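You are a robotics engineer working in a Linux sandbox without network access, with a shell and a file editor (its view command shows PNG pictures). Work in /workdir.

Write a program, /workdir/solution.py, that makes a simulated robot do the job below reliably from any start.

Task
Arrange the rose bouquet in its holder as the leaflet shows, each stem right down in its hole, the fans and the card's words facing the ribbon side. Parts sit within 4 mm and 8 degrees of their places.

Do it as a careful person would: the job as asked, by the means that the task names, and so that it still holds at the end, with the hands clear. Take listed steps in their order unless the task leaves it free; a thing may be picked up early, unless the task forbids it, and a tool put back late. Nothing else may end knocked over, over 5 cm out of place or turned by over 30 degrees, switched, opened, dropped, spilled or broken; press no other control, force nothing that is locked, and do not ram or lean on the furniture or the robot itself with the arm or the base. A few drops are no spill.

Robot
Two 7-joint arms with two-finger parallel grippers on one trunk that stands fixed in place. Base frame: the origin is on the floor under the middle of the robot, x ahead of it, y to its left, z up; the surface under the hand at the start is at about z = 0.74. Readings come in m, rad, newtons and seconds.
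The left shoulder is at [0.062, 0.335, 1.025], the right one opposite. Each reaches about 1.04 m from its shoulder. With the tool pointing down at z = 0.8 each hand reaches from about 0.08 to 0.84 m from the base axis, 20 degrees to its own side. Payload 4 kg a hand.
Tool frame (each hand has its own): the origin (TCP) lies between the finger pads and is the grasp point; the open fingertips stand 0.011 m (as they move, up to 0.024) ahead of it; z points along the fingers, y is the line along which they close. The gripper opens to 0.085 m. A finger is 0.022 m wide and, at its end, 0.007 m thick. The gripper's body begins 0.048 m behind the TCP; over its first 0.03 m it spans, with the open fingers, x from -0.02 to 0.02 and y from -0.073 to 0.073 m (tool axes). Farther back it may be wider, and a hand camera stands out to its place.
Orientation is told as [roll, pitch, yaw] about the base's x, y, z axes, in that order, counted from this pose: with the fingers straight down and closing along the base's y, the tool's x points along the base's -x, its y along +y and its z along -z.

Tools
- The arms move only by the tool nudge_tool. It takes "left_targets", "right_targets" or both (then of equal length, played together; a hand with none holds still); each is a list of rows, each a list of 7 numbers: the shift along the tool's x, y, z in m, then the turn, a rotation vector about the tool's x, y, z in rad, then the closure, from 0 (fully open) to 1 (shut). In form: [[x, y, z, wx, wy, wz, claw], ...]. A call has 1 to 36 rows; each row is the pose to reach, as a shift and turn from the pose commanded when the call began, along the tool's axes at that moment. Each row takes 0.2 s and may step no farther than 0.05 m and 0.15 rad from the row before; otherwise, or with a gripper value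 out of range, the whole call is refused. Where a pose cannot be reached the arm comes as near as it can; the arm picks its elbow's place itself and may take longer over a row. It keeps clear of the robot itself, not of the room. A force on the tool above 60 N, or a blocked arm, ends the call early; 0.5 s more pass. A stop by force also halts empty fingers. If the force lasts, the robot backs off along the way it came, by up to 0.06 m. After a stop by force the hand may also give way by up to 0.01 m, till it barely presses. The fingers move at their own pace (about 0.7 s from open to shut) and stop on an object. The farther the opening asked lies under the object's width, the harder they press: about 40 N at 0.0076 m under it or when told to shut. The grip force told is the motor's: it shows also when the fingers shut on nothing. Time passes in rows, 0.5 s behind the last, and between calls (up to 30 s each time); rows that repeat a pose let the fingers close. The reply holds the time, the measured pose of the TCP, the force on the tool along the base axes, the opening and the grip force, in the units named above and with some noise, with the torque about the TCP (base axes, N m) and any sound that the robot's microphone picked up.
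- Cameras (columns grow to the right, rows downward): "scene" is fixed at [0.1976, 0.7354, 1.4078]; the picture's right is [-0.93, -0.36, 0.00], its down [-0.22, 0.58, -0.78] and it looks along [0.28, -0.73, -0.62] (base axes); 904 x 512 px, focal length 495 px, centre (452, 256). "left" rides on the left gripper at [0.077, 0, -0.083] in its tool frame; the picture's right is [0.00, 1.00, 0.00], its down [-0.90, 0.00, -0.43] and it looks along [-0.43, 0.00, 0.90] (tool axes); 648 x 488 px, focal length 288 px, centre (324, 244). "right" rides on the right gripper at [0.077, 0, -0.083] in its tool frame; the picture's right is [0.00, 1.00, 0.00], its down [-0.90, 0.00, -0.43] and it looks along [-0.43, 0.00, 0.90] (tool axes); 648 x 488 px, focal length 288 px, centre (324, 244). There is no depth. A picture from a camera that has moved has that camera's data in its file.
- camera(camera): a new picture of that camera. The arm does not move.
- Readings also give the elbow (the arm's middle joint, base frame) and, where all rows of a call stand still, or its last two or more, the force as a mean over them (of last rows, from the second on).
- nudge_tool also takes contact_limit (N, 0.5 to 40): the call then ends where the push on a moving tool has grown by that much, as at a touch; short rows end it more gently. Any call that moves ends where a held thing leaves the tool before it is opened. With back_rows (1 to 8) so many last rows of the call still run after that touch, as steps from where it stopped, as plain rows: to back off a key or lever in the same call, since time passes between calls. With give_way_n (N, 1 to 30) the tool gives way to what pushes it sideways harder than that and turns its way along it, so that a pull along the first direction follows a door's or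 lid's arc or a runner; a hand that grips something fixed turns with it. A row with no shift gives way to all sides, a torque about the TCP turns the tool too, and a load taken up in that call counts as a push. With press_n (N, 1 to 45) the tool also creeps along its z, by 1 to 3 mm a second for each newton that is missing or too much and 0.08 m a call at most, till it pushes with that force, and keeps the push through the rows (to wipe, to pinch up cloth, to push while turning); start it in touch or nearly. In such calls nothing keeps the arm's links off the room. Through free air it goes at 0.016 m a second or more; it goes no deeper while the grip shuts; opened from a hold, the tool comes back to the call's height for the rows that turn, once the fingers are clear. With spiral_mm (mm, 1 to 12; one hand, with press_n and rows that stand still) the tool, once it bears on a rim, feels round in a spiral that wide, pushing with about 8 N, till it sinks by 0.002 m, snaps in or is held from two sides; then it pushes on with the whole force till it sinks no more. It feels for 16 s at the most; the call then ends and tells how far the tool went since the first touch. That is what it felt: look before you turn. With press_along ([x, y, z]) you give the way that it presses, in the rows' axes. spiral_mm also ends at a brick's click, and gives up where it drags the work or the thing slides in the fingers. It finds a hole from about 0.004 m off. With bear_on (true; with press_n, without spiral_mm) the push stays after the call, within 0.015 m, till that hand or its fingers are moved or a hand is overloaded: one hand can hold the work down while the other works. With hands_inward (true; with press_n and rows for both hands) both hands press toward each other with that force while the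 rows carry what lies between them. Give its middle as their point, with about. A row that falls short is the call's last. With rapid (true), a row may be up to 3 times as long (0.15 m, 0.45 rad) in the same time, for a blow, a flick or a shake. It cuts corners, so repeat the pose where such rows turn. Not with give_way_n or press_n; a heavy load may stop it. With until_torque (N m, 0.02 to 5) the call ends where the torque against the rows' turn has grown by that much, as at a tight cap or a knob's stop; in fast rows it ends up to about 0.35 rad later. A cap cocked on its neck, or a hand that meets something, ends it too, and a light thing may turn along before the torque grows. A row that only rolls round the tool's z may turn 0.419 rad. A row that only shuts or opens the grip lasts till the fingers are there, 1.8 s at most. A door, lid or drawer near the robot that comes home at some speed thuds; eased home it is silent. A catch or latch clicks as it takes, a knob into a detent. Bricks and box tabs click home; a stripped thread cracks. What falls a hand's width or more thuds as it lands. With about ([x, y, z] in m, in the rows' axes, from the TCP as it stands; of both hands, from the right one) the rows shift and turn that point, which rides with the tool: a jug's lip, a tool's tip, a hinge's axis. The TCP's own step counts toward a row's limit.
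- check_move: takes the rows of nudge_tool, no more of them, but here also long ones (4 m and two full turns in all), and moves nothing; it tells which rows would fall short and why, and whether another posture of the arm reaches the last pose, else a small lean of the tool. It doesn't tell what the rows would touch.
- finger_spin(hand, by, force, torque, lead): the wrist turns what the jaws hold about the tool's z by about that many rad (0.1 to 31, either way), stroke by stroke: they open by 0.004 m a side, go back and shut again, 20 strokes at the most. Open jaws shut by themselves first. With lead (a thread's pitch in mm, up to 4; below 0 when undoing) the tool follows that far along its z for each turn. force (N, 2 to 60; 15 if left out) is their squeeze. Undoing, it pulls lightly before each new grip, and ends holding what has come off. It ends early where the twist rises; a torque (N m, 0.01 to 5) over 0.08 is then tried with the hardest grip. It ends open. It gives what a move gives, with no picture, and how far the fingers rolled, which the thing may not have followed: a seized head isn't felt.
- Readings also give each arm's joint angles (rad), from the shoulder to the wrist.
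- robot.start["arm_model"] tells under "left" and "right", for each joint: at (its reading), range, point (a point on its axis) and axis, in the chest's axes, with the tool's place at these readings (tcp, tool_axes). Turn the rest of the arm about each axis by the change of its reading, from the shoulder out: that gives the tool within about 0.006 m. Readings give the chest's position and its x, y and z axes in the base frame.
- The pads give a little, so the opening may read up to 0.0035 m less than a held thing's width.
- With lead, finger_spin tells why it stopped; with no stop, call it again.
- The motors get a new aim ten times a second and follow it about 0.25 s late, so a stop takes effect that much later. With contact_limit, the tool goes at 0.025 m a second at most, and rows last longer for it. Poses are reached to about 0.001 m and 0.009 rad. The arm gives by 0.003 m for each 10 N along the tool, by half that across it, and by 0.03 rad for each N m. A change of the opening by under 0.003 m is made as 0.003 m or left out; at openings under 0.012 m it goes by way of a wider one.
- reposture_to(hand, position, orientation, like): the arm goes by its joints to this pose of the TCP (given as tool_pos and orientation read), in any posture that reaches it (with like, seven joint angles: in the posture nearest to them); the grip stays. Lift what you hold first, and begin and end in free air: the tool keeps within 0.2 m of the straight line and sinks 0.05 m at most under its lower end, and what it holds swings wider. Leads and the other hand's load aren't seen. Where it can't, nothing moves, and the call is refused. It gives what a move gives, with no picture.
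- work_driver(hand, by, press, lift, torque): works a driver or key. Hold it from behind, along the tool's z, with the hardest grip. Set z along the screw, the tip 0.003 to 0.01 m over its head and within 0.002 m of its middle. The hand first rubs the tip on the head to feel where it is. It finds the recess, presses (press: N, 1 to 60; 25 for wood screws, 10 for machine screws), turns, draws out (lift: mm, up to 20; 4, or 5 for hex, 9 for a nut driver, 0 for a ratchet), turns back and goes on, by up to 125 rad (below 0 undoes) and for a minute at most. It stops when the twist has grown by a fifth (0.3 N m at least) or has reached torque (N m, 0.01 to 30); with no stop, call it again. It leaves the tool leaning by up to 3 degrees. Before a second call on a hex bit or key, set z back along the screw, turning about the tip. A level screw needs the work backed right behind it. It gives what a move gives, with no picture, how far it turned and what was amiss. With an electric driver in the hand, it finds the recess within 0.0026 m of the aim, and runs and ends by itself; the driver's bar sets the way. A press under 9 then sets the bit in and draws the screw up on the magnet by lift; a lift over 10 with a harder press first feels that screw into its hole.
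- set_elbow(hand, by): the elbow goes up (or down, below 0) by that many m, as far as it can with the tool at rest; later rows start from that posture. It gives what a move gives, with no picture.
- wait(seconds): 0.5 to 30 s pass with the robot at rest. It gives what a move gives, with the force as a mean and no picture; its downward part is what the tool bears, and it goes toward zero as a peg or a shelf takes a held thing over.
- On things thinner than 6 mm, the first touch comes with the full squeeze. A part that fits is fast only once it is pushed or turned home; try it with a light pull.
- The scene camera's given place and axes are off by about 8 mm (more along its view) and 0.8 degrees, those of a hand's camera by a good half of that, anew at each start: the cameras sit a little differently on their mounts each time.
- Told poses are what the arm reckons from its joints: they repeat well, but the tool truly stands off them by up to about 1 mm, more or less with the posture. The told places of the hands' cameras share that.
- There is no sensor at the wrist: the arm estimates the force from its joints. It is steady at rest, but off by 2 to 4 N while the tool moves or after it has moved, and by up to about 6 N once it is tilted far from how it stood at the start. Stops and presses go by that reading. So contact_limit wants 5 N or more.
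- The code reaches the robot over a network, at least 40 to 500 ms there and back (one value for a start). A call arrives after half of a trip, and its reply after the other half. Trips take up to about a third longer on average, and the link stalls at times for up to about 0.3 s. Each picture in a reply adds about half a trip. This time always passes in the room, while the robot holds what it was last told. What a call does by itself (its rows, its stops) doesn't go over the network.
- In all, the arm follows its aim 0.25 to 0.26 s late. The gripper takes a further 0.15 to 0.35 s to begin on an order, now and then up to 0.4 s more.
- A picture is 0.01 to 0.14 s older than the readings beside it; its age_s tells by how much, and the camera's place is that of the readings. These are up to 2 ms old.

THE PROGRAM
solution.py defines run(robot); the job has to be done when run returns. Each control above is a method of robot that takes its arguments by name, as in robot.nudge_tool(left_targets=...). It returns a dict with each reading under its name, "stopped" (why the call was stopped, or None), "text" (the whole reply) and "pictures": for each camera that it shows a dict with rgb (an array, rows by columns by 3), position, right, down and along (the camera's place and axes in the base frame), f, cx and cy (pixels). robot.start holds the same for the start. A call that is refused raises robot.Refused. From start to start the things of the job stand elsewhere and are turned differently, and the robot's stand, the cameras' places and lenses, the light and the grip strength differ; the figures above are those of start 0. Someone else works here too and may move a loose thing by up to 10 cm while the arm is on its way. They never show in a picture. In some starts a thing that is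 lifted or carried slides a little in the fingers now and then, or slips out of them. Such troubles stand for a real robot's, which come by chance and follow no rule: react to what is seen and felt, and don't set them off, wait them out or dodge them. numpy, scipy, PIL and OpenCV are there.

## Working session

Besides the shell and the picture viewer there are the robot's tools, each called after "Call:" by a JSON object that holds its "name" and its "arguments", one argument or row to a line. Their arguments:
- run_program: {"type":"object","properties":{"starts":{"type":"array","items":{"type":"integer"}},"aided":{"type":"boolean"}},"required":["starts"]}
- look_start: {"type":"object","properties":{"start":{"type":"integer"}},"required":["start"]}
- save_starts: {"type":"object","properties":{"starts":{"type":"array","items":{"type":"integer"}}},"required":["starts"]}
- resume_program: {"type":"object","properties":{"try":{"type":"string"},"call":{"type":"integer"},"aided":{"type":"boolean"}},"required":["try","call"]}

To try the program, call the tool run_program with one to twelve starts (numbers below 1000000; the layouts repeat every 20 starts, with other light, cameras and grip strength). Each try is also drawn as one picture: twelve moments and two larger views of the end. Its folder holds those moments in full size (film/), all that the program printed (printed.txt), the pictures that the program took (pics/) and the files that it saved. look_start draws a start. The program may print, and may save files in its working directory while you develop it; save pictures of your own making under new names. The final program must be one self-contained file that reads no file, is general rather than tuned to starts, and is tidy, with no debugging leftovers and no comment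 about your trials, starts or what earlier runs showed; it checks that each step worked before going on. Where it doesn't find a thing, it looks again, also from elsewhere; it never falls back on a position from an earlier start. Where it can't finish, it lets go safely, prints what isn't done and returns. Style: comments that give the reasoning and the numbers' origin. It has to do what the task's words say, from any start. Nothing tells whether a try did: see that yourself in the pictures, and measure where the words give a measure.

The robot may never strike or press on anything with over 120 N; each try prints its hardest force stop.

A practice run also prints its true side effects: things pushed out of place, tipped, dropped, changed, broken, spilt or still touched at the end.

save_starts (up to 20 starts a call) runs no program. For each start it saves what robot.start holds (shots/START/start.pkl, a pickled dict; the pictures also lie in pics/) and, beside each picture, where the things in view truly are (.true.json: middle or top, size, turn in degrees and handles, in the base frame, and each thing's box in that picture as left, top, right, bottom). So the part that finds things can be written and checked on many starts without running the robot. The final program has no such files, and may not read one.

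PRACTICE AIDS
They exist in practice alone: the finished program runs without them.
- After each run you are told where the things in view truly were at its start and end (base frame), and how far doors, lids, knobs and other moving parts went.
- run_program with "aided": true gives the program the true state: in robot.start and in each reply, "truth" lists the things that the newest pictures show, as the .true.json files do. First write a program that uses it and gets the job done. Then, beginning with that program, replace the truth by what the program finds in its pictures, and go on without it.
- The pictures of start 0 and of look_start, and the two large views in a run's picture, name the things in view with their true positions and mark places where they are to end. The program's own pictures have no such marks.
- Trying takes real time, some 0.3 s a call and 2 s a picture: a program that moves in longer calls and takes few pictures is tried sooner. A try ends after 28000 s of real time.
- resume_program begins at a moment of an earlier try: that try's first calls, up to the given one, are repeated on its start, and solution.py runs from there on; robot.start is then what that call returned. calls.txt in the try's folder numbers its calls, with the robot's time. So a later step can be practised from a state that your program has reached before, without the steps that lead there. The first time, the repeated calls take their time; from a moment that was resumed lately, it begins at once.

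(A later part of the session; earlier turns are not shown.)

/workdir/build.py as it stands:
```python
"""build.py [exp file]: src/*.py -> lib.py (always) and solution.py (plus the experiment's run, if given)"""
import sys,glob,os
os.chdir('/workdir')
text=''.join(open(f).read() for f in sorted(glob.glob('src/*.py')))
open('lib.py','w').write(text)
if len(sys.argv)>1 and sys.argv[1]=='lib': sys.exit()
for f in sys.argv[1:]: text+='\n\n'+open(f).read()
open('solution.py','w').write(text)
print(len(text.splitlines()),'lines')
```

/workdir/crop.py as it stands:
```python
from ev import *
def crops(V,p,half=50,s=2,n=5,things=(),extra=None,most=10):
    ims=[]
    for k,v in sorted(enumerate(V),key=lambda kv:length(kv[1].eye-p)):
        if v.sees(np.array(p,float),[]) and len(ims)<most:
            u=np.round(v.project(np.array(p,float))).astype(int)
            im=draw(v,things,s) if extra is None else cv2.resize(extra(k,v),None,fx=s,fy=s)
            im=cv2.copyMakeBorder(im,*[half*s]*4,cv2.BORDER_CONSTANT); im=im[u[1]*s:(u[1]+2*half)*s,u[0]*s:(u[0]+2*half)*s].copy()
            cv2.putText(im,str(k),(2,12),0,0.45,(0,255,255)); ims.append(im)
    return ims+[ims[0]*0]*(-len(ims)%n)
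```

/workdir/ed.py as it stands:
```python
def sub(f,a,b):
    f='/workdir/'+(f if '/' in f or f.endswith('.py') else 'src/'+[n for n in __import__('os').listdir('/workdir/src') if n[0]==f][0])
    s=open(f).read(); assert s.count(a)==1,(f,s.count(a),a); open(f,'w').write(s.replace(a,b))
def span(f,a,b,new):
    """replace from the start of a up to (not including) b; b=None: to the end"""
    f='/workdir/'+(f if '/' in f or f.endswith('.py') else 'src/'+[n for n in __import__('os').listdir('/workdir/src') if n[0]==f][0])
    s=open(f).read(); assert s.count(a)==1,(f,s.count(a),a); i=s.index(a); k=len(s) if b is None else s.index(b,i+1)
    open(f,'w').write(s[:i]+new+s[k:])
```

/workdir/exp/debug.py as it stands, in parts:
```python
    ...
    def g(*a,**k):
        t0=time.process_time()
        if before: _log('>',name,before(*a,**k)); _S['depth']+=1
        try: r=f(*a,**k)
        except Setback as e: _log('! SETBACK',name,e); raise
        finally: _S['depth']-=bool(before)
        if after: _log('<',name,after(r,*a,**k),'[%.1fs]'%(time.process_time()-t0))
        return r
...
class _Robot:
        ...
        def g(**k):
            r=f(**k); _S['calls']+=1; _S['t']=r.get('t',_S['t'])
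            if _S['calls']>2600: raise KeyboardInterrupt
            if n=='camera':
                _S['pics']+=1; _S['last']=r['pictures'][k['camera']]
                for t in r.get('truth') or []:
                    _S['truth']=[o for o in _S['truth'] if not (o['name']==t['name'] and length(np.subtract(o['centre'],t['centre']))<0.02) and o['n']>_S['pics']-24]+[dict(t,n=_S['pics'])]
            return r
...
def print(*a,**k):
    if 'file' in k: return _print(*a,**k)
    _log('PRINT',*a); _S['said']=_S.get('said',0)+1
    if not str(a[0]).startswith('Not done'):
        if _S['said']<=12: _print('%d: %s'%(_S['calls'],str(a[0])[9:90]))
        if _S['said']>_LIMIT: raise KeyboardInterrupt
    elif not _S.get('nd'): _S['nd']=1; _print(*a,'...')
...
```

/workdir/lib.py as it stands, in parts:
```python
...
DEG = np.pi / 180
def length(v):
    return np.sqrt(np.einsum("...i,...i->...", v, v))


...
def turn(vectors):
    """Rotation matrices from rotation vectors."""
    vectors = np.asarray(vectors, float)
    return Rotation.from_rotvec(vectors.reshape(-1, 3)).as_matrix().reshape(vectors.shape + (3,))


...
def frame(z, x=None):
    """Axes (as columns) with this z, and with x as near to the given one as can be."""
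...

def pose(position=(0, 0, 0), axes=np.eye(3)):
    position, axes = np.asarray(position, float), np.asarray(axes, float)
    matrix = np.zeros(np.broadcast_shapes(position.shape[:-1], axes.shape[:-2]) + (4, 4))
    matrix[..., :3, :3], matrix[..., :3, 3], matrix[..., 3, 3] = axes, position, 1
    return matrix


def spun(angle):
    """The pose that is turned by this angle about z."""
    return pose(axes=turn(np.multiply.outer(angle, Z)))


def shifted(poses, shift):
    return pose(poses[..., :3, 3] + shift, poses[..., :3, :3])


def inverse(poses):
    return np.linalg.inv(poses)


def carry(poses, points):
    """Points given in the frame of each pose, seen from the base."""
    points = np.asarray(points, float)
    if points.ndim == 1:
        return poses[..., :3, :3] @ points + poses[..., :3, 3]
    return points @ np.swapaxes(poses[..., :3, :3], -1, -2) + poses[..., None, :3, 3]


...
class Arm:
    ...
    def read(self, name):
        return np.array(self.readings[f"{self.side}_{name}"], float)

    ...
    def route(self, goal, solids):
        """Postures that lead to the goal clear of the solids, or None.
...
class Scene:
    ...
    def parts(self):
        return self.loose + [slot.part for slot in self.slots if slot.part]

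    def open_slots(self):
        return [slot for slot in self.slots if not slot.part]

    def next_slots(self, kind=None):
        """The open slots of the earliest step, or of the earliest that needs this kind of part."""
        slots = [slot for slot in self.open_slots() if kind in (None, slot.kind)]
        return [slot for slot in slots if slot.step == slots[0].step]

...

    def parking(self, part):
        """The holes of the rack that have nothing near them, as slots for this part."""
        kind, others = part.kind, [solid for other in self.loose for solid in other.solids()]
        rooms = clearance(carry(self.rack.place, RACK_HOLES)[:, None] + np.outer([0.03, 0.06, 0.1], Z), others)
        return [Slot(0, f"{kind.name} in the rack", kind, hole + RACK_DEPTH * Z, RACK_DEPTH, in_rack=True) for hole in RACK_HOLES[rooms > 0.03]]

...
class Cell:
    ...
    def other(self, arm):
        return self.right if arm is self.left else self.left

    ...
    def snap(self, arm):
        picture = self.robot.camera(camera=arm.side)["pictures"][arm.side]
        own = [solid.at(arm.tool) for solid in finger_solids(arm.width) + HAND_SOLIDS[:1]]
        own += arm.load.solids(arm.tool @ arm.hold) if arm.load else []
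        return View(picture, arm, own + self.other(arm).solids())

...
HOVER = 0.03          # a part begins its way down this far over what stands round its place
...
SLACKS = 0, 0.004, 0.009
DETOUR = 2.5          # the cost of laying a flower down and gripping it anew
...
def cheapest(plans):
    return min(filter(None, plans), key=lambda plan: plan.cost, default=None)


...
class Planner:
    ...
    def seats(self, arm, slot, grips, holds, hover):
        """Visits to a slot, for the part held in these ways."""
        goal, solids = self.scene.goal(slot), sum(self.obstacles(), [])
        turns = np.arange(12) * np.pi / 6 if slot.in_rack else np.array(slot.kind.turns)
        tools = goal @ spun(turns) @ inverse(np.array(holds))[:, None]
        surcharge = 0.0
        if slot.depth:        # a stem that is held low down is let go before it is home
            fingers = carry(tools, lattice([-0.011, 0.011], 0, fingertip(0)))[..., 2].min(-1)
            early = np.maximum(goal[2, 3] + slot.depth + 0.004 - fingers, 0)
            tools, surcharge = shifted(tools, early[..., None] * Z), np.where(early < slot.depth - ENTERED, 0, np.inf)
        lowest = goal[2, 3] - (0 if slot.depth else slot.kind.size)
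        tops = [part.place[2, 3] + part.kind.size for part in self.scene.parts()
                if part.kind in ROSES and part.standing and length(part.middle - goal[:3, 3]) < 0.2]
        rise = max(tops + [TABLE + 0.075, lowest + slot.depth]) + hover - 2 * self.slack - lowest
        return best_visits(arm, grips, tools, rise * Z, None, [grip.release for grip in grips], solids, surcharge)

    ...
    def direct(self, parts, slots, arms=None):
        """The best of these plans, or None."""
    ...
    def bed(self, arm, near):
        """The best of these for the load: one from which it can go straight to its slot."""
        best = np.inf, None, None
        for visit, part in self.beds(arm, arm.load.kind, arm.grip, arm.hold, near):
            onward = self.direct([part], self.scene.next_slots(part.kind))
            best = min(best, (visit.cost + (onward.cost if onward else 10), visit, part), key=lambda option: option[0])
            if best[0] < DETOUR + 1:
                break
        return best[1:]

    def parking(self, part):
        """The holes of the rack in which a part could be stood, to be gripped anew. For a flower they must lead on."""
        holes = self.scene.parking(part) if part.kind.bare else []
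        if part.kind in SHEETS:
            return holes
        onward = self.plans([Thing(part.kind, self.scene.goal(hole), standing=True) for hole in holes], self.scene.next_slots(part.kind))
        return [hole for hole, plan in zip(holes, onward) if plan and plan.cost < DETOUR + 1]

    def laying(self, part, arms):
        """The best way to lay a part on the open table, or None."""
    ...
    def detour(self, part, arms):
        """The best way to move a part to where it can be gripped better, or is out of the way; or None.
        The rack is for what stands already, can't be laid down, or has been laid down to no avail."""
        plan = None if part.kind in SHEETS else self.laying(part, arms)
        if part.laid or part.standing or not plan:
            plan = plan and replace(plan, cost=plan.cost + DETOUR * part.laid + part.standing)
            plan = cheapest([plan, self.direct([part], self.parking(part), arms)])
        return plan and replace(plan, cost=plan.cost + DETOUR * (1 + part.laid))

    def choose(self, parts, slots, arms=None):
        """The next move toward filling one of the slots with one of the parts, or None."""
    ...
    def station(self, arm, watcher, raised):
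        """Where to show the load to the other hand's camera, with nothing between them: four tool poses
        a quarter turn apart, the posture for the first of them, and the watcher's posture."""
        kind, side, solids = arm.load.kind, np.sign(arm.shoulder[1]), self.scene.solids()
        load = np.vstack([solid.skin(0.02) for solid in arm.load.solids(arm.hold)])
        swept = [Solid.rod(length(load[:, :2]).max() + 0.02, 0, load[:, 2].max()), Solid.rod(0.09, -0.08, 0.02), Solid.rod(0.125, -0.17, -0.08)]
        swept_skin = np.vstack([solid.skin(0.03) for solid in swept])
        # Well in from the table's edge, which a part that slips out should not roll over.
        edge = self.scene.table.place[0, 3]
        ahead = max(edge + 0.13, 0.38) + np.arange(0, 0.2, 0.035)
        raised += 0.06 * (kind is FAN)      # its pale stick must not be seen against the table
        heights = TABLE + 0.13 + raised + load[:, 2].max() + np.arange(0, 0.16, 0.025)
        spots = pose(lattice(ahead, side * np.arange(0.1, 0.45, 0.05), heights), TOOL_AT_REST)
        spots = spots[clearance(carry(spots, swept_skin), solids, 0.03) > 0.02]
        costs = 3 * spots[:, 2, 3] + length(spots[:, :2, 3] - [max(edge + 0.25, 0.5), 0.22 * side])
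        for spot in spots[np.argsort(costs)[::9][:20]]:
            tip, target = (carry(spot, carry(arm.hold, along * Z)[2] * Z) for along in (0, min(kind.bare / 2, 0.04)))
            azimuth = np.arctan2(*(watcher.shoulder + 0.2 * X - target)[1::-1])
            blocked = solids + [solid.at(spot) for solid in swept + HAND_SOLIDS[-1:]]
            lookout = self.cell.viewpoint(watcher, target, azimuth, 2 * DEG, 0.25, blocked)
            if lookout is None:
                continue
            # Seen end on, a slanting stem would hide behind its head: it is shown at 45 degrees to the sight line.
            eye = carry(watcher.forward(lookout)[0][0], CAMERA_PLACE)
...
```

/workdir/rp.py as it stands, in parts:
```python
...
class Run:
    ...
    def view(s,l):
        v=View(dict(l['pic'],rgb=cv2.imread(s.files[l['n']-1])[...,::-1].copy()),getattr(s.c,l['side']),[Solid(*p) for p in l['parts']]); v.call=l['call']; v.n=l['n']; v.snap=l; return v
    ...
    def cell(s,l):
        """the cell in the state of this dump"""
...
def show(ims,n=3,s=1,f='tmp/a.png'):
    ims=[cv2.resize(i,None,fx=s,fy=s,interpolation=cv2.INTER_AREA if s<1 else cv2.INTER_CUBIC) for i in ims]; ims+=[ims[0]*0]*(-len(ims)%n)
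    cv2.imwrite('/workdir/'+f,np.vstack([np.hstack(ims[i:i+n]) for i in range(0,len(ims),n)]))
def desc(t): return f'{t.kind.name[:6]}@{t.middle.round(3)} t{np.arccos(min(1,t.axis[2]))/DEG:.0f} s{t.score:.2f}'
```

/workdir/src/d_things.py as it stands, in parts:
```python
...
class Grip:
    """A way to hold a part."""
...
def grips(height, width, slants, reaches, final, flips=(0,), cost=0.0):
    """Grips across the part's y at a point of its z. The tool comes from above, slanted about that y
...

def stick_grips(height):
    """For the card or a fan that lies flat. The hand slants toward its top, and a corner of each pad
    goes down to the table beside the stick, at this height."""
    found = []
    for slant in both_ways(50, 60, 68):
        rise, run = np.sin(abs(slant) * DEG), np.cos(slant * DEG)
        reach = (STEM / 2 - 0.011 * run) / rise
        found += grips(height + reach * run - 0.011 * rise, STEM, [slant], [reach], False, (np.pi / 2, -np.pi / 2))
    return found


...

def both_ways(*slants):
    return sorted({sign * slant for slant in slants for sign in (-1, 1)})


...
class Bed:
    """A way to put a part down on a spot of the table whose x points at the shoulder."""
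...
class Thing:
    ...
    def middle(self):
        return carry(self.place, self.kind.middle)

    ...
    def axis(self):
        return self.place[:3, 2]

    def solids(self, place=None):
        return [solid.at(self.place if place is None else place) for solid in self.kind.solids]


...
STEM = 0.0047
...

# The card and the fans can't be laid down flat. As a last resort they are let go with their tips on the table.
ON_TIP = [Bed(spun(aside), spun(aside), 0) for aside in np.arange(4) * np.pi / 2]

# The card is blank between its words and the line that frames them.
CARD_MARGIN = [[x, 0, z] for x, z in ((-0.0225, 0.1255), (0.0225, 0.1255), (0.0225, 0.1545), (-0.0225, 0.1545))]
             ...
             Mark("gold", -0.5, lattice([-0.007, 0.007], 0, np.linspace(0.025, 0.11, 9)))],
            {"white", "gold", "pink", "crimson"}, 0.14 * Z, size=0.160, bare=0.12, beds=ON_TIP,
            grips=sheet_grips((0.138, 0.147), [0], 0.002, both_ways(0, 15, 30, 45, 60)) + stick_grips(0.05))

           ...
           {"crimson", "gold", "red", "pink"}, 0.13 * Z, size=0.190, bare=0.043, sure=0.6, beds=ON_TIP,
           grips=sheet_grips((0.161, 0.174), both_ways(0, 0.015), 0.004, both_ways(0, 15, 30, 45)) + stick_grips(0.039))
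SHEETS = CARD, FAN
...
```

View /workdir/tmp/a.png

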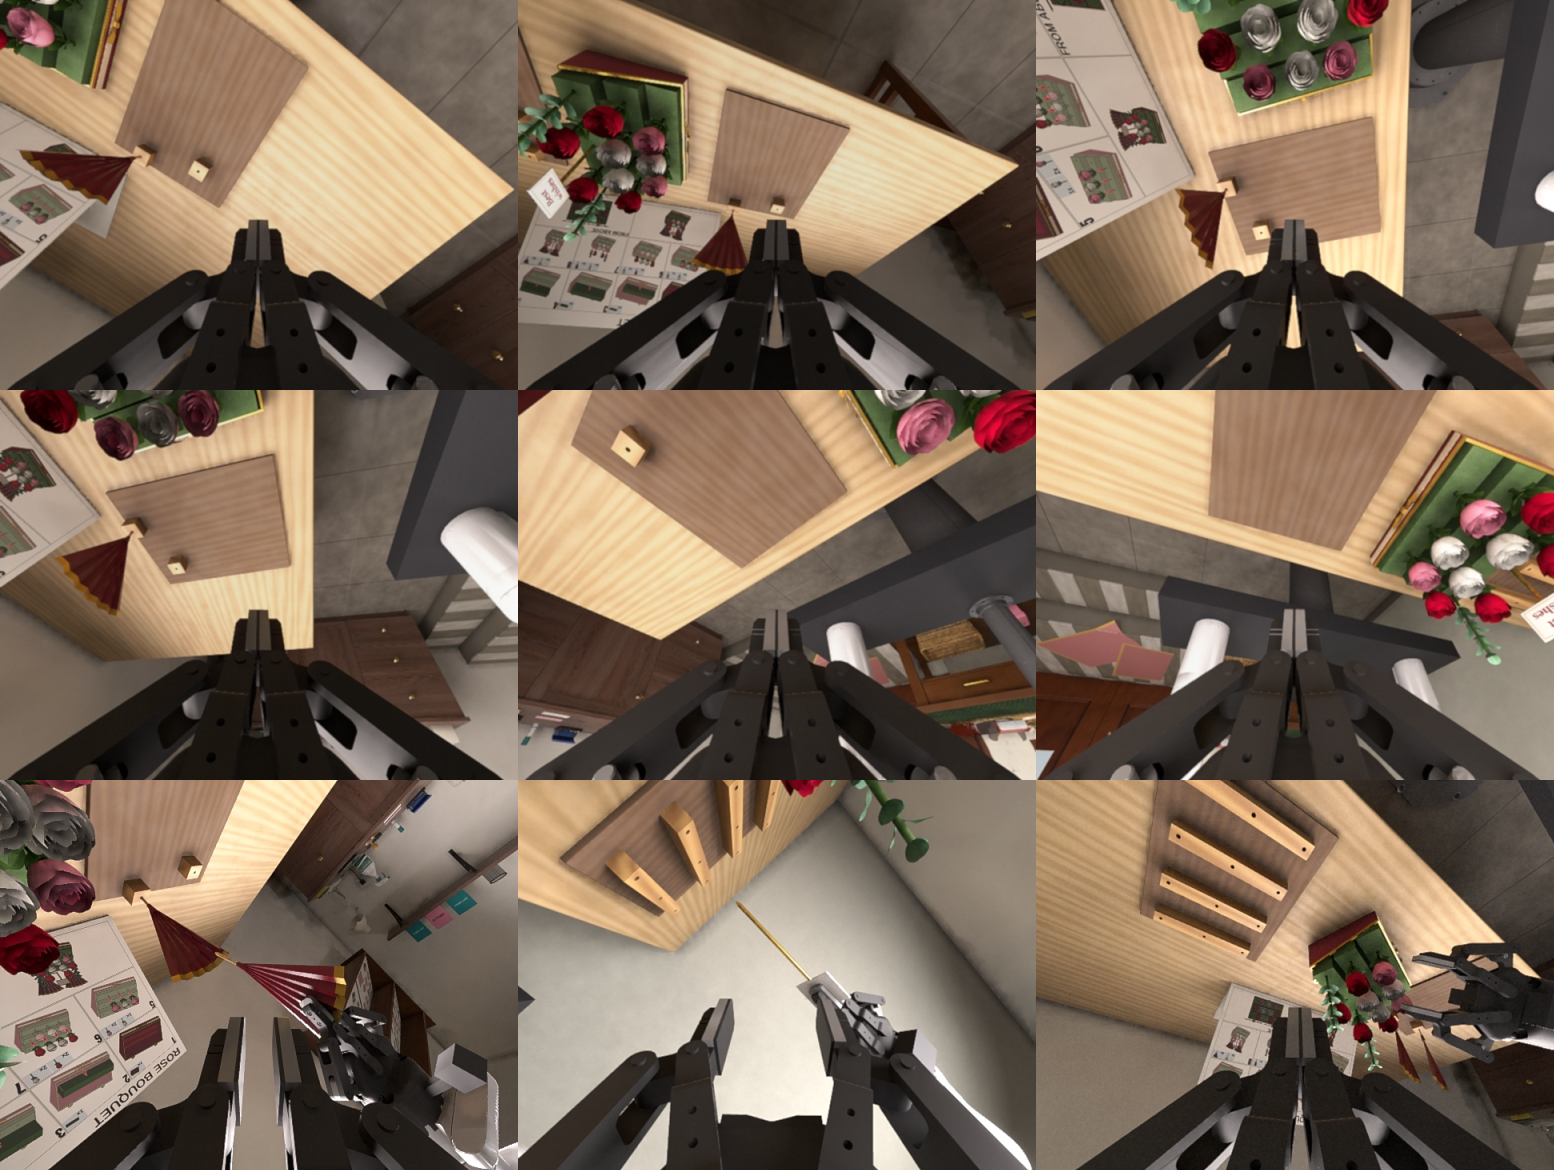

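```bash
cd /workdir && cat > dropstat.py <<'EOF'
import sys,re,glob
tot={}
for f in sorted(glob.glob('runs/0[12]*/trace.txt')+glob.glob('runs/0[3-9]*/trace.txt')):
    run=f.split('/')[1]
    if run<sys.argv[1]: continue
    kind=None; stage=''; ind=False; n=0
    for line in open(f):
        w=line.split()
        m=re.search(r'< choose (\w+) (\w+).*slant (-?\d+) w([\d.]+)',line)
        if m: grip=(m.group(3),m.group(4))
        m=re.search(r'> pick (\w+) ?(\w*)',line)
        if m: kind=m.group(2) if m.group(2) in('rose','strip','sprig') else m.group(1); stage='pick'; t0=None; ind=False; n+=1; tot.setdefault(kind,[0,0])[0]+=1
        if kind and stage=='pick' and re.search(r' g[1-9]\d ',line) and t0 is None: t0=float(w[1]); g=re.search(r' g(\d+) ',line).group(1)
        for s in ('gauge_stem','seat','lay_down','inspect'):
            if '> '+s in line: stage=s
        if 'INDUCED DROP' in line: kind=None
        if '> let_go' in line: kind=None
        m=re.search(r'gauge_stem tip \[(.*?)\] tilt \[(.*?)\]',line)
        if m and kind and abs(float(m.group(1).split()[2]))>6 and kind in('card','fan'): print(run,w[0],kind,'SLID',m.group(1))
        if kind and t0 and ('held th' in line or 'no longer in the' in line or re.search(r'STOP \d+ \(\w+ hand\): the held',line)):
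            pos=re.search(r'\[([^]]*)\]',line)
            print(run,w[0],f'#{n}',kind,grip,'g'+g,stage,'%.0fs'%(float(w[1])-t0),pos and pos.group(1)); tot[kind][1]+=1; kind=None
print(tot)
EOF
python3 dropstat.py 019
```

```text
019_start31 1071 #21 sprig ('60', '0.029') g43 seat 50s 0.3031 0.1298 1.0686
019_start31 1167 #22 sprig ('40', '0.029') g44 pick 1s 0.2616 0.3672 0.783 
019_start33 102 #1 strip ('0', '0.044') g36 seat 14s 0.4087 0.0893 0.8452
019_start34 1185 #26 sprig ('90', '0.029') g30 lay_down 7s  0.4647 -0.5052  0.8335
019_start41 147 #2 strip ('0', '0.044') g22 pick 0s 0.4592 0.233  0.8215
020_start62 289 #6 strip ('0', '0.044') g35 pick 0s 0.5004 0.2545 0.8401
021_start101 2156 fan SLID  1.6  4.2 41.3
021_start103 194 #3 strip ('0', '0.044') g34 pick 0s 0.5972 0.2204 0.8392
021_start103 1485 #19 sprig ('90', '0.0047') g30 pick 3s  0.7275 -0.1714  0.8267
021_start104 98 #1 strip ('0', '0.044') g18 pick 0s 0.3076 0.2321 0.7985
021_start104 1563 #22 fan ('0', '0.004') g28 seat 35s 0.4446 0.0973 1.0928
022_start108 1817 card SLID -1.8 -0.1 -6.2
022_start109 1208 #23 sprig ('-90', '0.0047') g34 pick 2s  0.5795 -0.4989  0.8029
022_start109 2986 #69 sprig ('-90', '0.0047') g33 pick 4s  0.5729 -0.5021  0.8471
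022_start109 3968 #94 sprig ('-90', '0.029') g36 pick 4s  0.5419 -0.4443  0.8357
022_start109 4060 #95 sprig ('-90', '0.0047') g33 pick 3s  0.6274 -0.462   0.842 
022_start109 4583 #111 sprig ('-90', '0.0047') g34 pick 3s  0.576  -0.4997  0.8295
022_start109 4913 #119 sprig ('-90', '0.0047') g34 pick 2s  0.5792 -0.4986  0.8091
022_start109 6120 #153 sprig ('-90', '0.0047') g34 pick 2s  0.575  -0.5001  0.8144
022_start120 1445 #28 fan ('15', '0.004') g17 gauge_stem 15s 0.417  0.2546 1.0792
023_start110 1148 #18 fan ('15', '0.004') g32 gauge_stem 72s 0.4478 0.2452 1.114 
023_start111 154 #2 strip ('0', '0.044') g17 pick 0s 0.367  0.4428 0.8208
023_start111 1703 fan SLID  0.2  1.2 -9.4
023_start111 2614 fan SLID   0.3   1.5 -24.9
023_start111 2679 fan SLID  -0.    6.  -23.9
023_start111 3254 #55 fan ('0', '0.004') g16 seat 36s  0.3952 -0.1825  1.0594
023_start112 102 #1 strip ('0', '0.044') g38 pick 3s 0.393  0.3971 0.8457
023_start112 1290 #17 sprig ('-62', '0.0047') g37 gauge_stem 30s 0.4494 0.3477 0.9112
023_start113 1237 #21 card ('0', '0.002') g35 gauge_stem 14s  0.479  -0.1984  1.0311
023_start114 1010 #16 rose ('-90', '0.0047') g29 pick 2s  0.509  -0.4198  0.8318
023_start114 1818 #26 card ('0', '0.002') g26 gauge_stem 6s  0.5102 -0.218   1.0205
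023_start115 911 #15 rose ('50', '0.041') g39 pick 3s  0.5043 -0.5264  0.8289
023_start115 1099 #17 card ('0', '0.002') g34 gauge_stem 25s  0.421  -0.2073  1.0303
024_start117 166 #2 strip ('0', '0.044') g31 pick 0s 0.4615 0.3343 0.8193
024_start118 386 #6 rose ('90', '0.041') g37 lay_down 9s  0.4087 -0.6162  0.917 
024_start118 757 #11 rose ('60', '0.0047') g34 lay_down 12s  0.4474 -0.5219  0.8794
024_start119 749 #12 rose ('110', '0.041') g32 lay_down 19s  0.4794 -0.5377  0.8269
024_start119 1354 fan SLID   3.6  -0.3 -24. 
024_start119 1373 #22 fan ('0', '0.004') g28 gauge_stem 64s 0.4906 0.2571 1.1289
024_start123 1062 #18 sprig ('90', '0.034') g43 pick 2s  0.7464 -0.4063  0.8087
{'strip': [106, 8], 'rose': [362, 5], 'sprig': [297, 13], 'card': [26, 3], 'fan': [78, 5]}
```

```bash
cd /workdir && cat > tmp/f3.py <<'EOF'
import sys; sys.path.insert(0,'/workdir')
from crop import *
r=Run('024_start119'); print([(c,r.snaps[c]['side']) for c in r.snaps if 1330<c<1380])
ims=[]
for c in [c for c in r.snaps if 1340<c<1380]+[1488,1490,1492,1494]:
    v=r.view(r.snaps[c]); T=v.snap['tools']['left']
    if v.arm.side=='right': ims+=crops([v],carry(T,0.07*Z),130,1,1)
    else: ims.append(cv2.resize(bgr(v.rgb)[140:400,194:454],(260,260)))
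    cv2.putText(ims[-1],str(c),(30,12),0,0.45,(0,255,255))
show(ims,5,1.3)
EOF
python3 tmp/f3.py
```

```text
[(1332, 'left'), (1348, 'right'), (1350, 'right'), (1352, 'right'), (1354, 'right'), (1359, 'left'), (1362, 'left'), (1365, 'left'), (1372, 'right')]Traceback (most recent call last):
  File "/workdir/tmp/f3.py", line 7, in <module>
    if v.arm.side=='right': ims+=crops([v],carry(T,0.07*Z),130,1,1)
                                 ~~~~~^^^^^^^^^^^^^^^^^^^^^^^^^^^^^
  File "/workdir/crop.py", line 10, in crops
    return ims+[ims[0]*0]*(-len(ims)%n)
                ~~~^^^
IndexError: list index out of range
```

View /workdir/tmp/a.png

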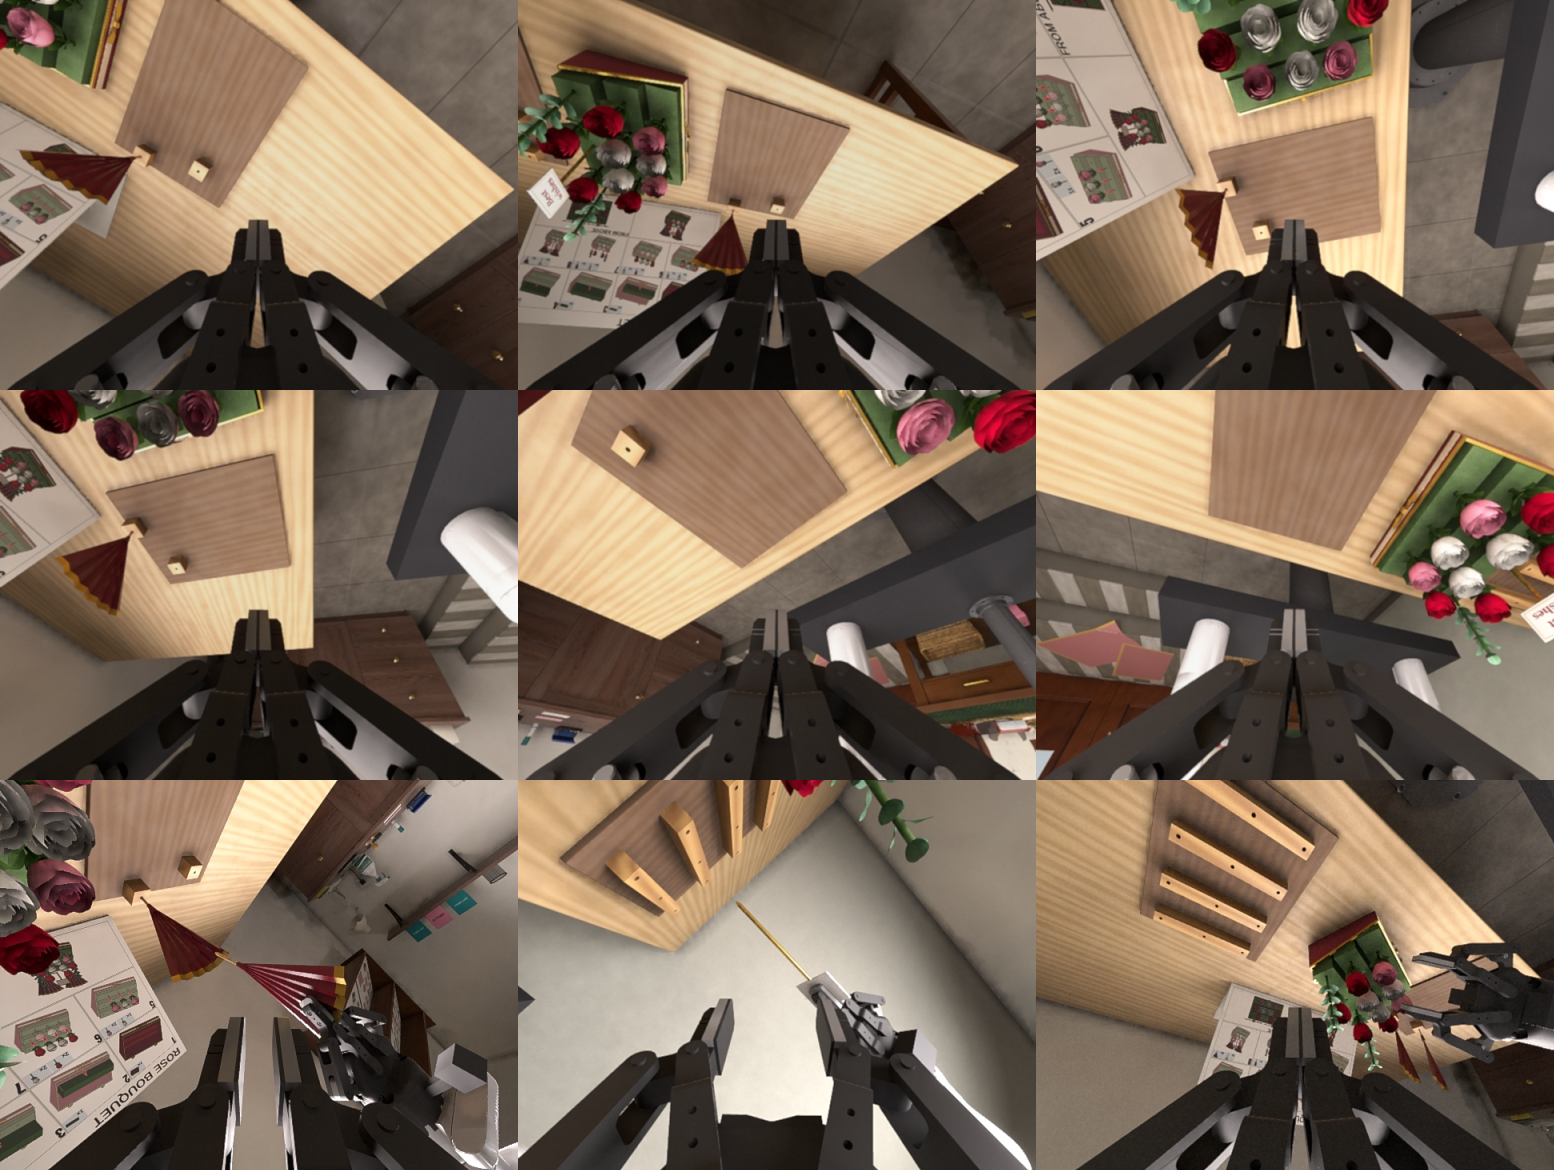

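```bash
cd /workdir && cat > tmp/f3.py <<'EOF'
import sys; sys.path.insert(0,'/workdir')
from crop import *
r=Run('024_start119'); ims=[]
for c in [1348,1350,1352,1354,1372,1488,1490,1492,1494]:
    v=r.view(r.snaps[c]); T=v.snap['tools']['left']; v.told=pose(v.snap['pic']['position'],frame(v.snap['pic']['along'],v.snap['pic']['right'])); v.robot_parts=[]
    ims+=crops([v],carry(T,0.07*Z),120,1,1)
    cv2.putText(ims[-1],str(c),(30,12),0,0.45,(0,255,255))
show(ims,5,1.4)
EOF
python3 tmp/f3.py && echo ok
```

```text
ok
```

View /workdir/tmp/a.png

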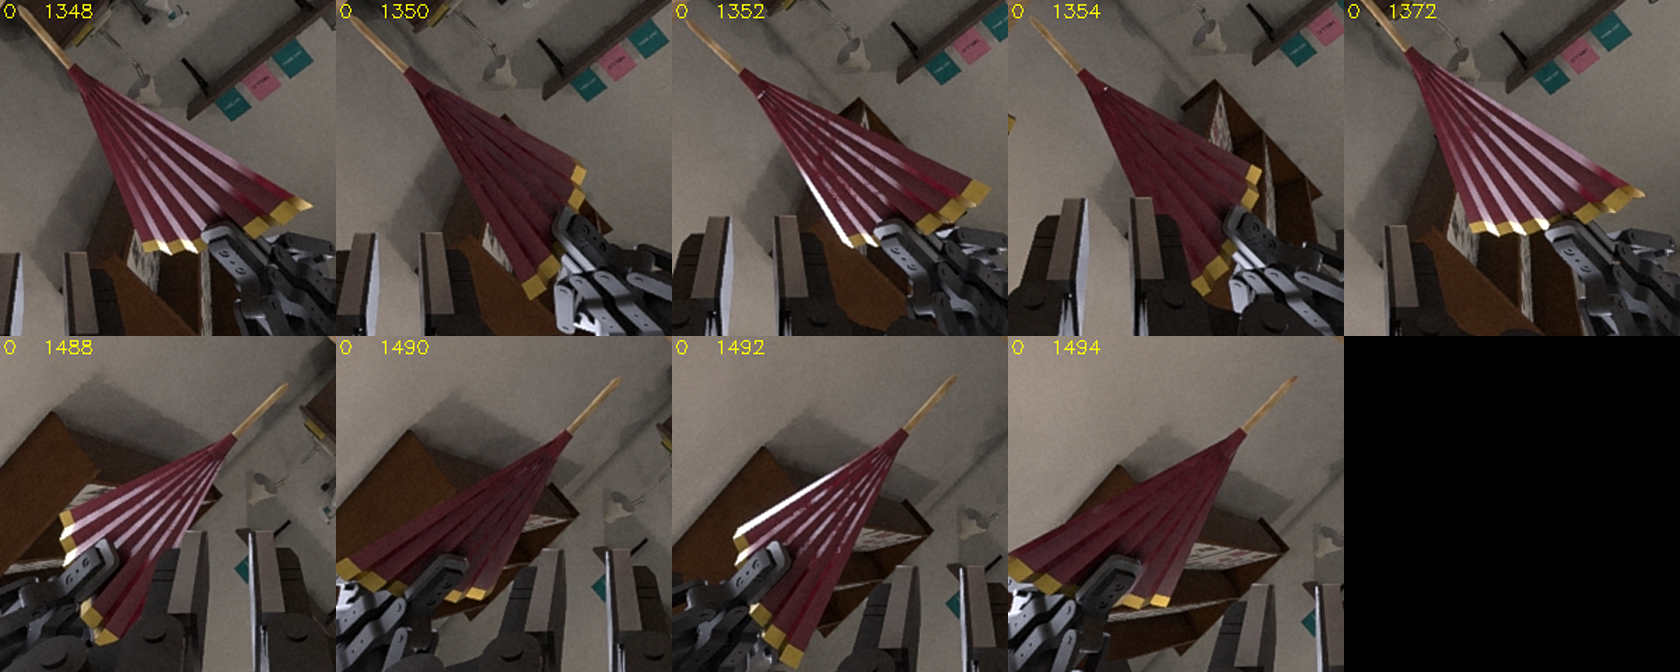

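```bash
cd /workdir && python3 - <<'EOF'
from ed import *
span('d','def stick_grips(height):','def both_ways','''def stick_grips(height, slants):
    """For the card or a fan that lies flat. A corner of each pad goes down to the table beside the
    stick, at this height. Only a hand that slants toward the top can stand it up."""
    found = []
    for slant in both_ways(*slants):
        rise, run = np.sin(abs(slant) * DEG), np.cos(slant * DEG)
        reach = (STEM / 2 - 0.011 * abs(run)) / rise
        found += grips(height + reach * run - 0.011 * rise * np.sign(run), STEM, [slant], [reach], False, (np.pi / 2, -np.pi / 2))
    return found


def sheet_grips(heights, asides, width):
    """By the faces, from above, at each height with its slants. The first height is the best: the deeper the
    grip, the farther the sheet can slide before it is lost. Off its middle the fingers may get past a sprig."""
    return [replace(grip, place=shifted(grip.place, aside * X)) for rank, (height, slants) in enumerate(heights.items())
            for aside in asides for grip in grips(height, width, both_ways(*slants), (0.011,), True, (0, np.pi), 0.8 * rank + 40 * abs(aside))]


''')
sub('d','sheet_grips((0.138, 0.147), [0], 0.002, both_ways(0, 15, 30, 45, 60)) + stick_grips(0.05))',
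 '''sheet_grips({0.138: (0, 15, 30, 45), 0.147: (0, 15, 30, 45, 60)}, [0], 0.002)
            + stick_grips(0.05, (50, 60, 68, 85, 110)) + stick_grips(0.1, (50, 68, 85, 110, 130)))''')
sub('d','sheet_grips((0.161, 0.174), both_ways(0, 0.015), 0.004, both_ways(0, 15, 30, 45)) + stick_grips(0.039))',
 '''sheet_grips({0.149: (0, 15), 0.161: (0, 15, 30), 0.174: (0, 15, 30, 45)}, both_ways(0, 0.015), 0.004)
           + stick_grips(0.039, (50, 60, 68, 85)) + stick_grips(0.018, (110, 130)))''')
span('d',"# The card and the fans can't be laid down flat.","# The card is blank",'''# The card and the fans can be laid flat only when they are held by the stick. Else, as a last resort,
# they are let go with their tips on the table.
SHEET_BEDS = [Bed(place, place, abs(abs(aside) - 60) / 60) for aside in both_ways(0, 30, 60, 90) for face in (-90, 90)
              for place in [spun(aside * DEG) @ pose([-0.085, 0, 0.003], turn(90 * DEG * Y)) @ spun(face * DEG)]]
SHEET_BEDS += [Bed(spun(aside), spun(aside), 8) for aside in np.arange(4) * np.pi / 2]

''')
s=open('src/d_things.py').read().replace('beds=ON_TIP','beds=SHEET_BEDS'); open('src/d_things.py','w').write(s)
sub('h','''        tops = [part.place[2, 3] + part.kind.size for part in self.scene.parts()''','''        tops = [part.place[2, 3] + part.kind.size - 10 * self.slack for part in self.scene.parts()''')
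sub('h',"+ hover - 2 * self.slack - lowest","+ hover - self.slack - lowest")
sub('h','''one from which it can go straight to its slot."""''','''one from which it can go straight to its slot, or a sheet to the rack."""''')
sub('h',"onward = self.direct([part], self.scene.next_slots(part.kind))","onward = self.direct([part], (self.scene.parking if part.kind in SHEETS else self.scene.next_slots)(part.kind))")
sub('h',"holes = self.scene.parking(part) if","holes = self.scene.parking(part.kind) if")
sub('f','''    def parking(self, part):
        """The holes of the rack that have nothing near them, as slots for this part."""
        kind, others = part.kind, [solid for other in self.loose for solid in other.solids()]''','''    def parking(self, kind):
        """The holes of the rack that have nothing near them, as slots for a part of this kind."""
        others = [solid for other in self.loose for solid in other.solids()]''')
span('h',"        The rack is for what stands already","        return plan and replace(plan, cost=plan.cost + DETOUR * (1",'''        The rack is for what stands already, can't be laid down, or has been laid down to no avail. It is
        also the only place where a fallen sheet can be gripped by its faces again."""
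        if part.kind in SHEETS:
            plan = self.direct([part], self.parking(part), arms) or (None if part.standing else self.laying(part, arms))
        else:
            plan = self.laying(part, arms)
            if part.laid or part.standing or not plan:
                plan = plan and replace(plan, cost=plan.cost + DETOUR * part.laid + part.standing)
                plan = cheapest([plan, self.direct([part], self.parking(part), arms)])
''')
sub('h',"ahead = max(edge + 0.13, 0.38) + np.arange(0, 0.2, 0.035)","ahead = max(edge + 0.13, 0.38) + np.arange(0, 0.22, 0.03)")
sub('h',"costs = 3 * spots[:, 2, 3] + length(spots[:, :2, 3] - [max(edge + 0.25, 0.5), 0.22 * side])","costs = 3 * spots[:, 2, 3] + 2 * np.maximum(edge + 0.3 - spots[:, 0, 3], 0) + length(spots[:, :2, 3] - [0.5, 0.25 * side]) / 2")
sub('h',"np.argsort(costs)[::9][:20]","np.argsort(costs)[::7][:40]")
EOF
python3 build.py lib; cat > tmp/f1.py <<'EOF'
import sys; sys.path.insert(0,'/workdir')
from crop import *
import time
r=Run('024_start119'); c=r.cell(r.get('choose',1322)); sc=c.scene; P=Planner(c); g=r.get('gauge',1354); arm=c.left
p=max(sc.loose,key=lambda p:p.middle[1]); sc.loose.remove(p); arm.load=p; arm.hold=g['found']; arm.grip=Grip(g['grip'],0.004,0,True)
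for s in sc.open_slots():
    for P.slack in SLACKS:
        v=P.seats(arm,s,[arm.grip],[arm.hold],HOVER).get(arm.grip); print(s.name,P.slack,v and (round(v.cost,1),v.way_in,arm.route(v.posture,sc.solids()) is not None))
arm.load=None
c=r.cell(r.get('choose',1587)); sc=c.scene; P=Planner(c); t0=time.time()
pl=P.choose(sc.loose,sc.next_slots()); print(pl and (pl.arm.side,pl.slot and pl.slot.name,pl.cost,pl.grip.place[:3,2].round(2)),time.time()-t0)
arm=pl.arm; arm.load,arm.grip,arm.hold=pl.part,pl.grip,inverse(pl.grip.place); sc.loose.remove(pl.part)
v,part=P.bed(arm,pl.part.middle); print(v.cost,desc(part),part.axis.round(2),time.time()-t0); arm.load=None; sc.loose.append(replace(part,laid=1))
pl=P.choose(sc.loose,sc.next_slots()); print(pl and (pl.arm.side,pl.slot and pl.slot.name,pl.cost,pl.grip.place[:3,2].round(2)),time.time()-t0)
EOF
python3 tmp/f1.py
```

```text
fan in socket 1 0 None
fan in socket 1 0.004 (np.float64(0.0), array([0.   , 0.   , 0.108]), True)
fan in socket 1 0.009 (np.float64(0.0), array([0.   , 0.   , 0.056]), True)
fan in socket 2 0 None
fan in socket 2 0.004 None
fan in socket 2 0.009 None
('left', None, np.float64(3.2449245440945202), array([-0.  , -1.  , -0.09])) 12.031972885131836
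0.7439456064745267 fan@[0.502 0.553 0.743] t90 s1.00 [-0.78  0.62  0.  ] 22.353497982025146
('left', 'fan in the rack', np.float64(6.164917607652265), array([-0.  , -0.87, -0.5 ])) 32.959309577941895
```

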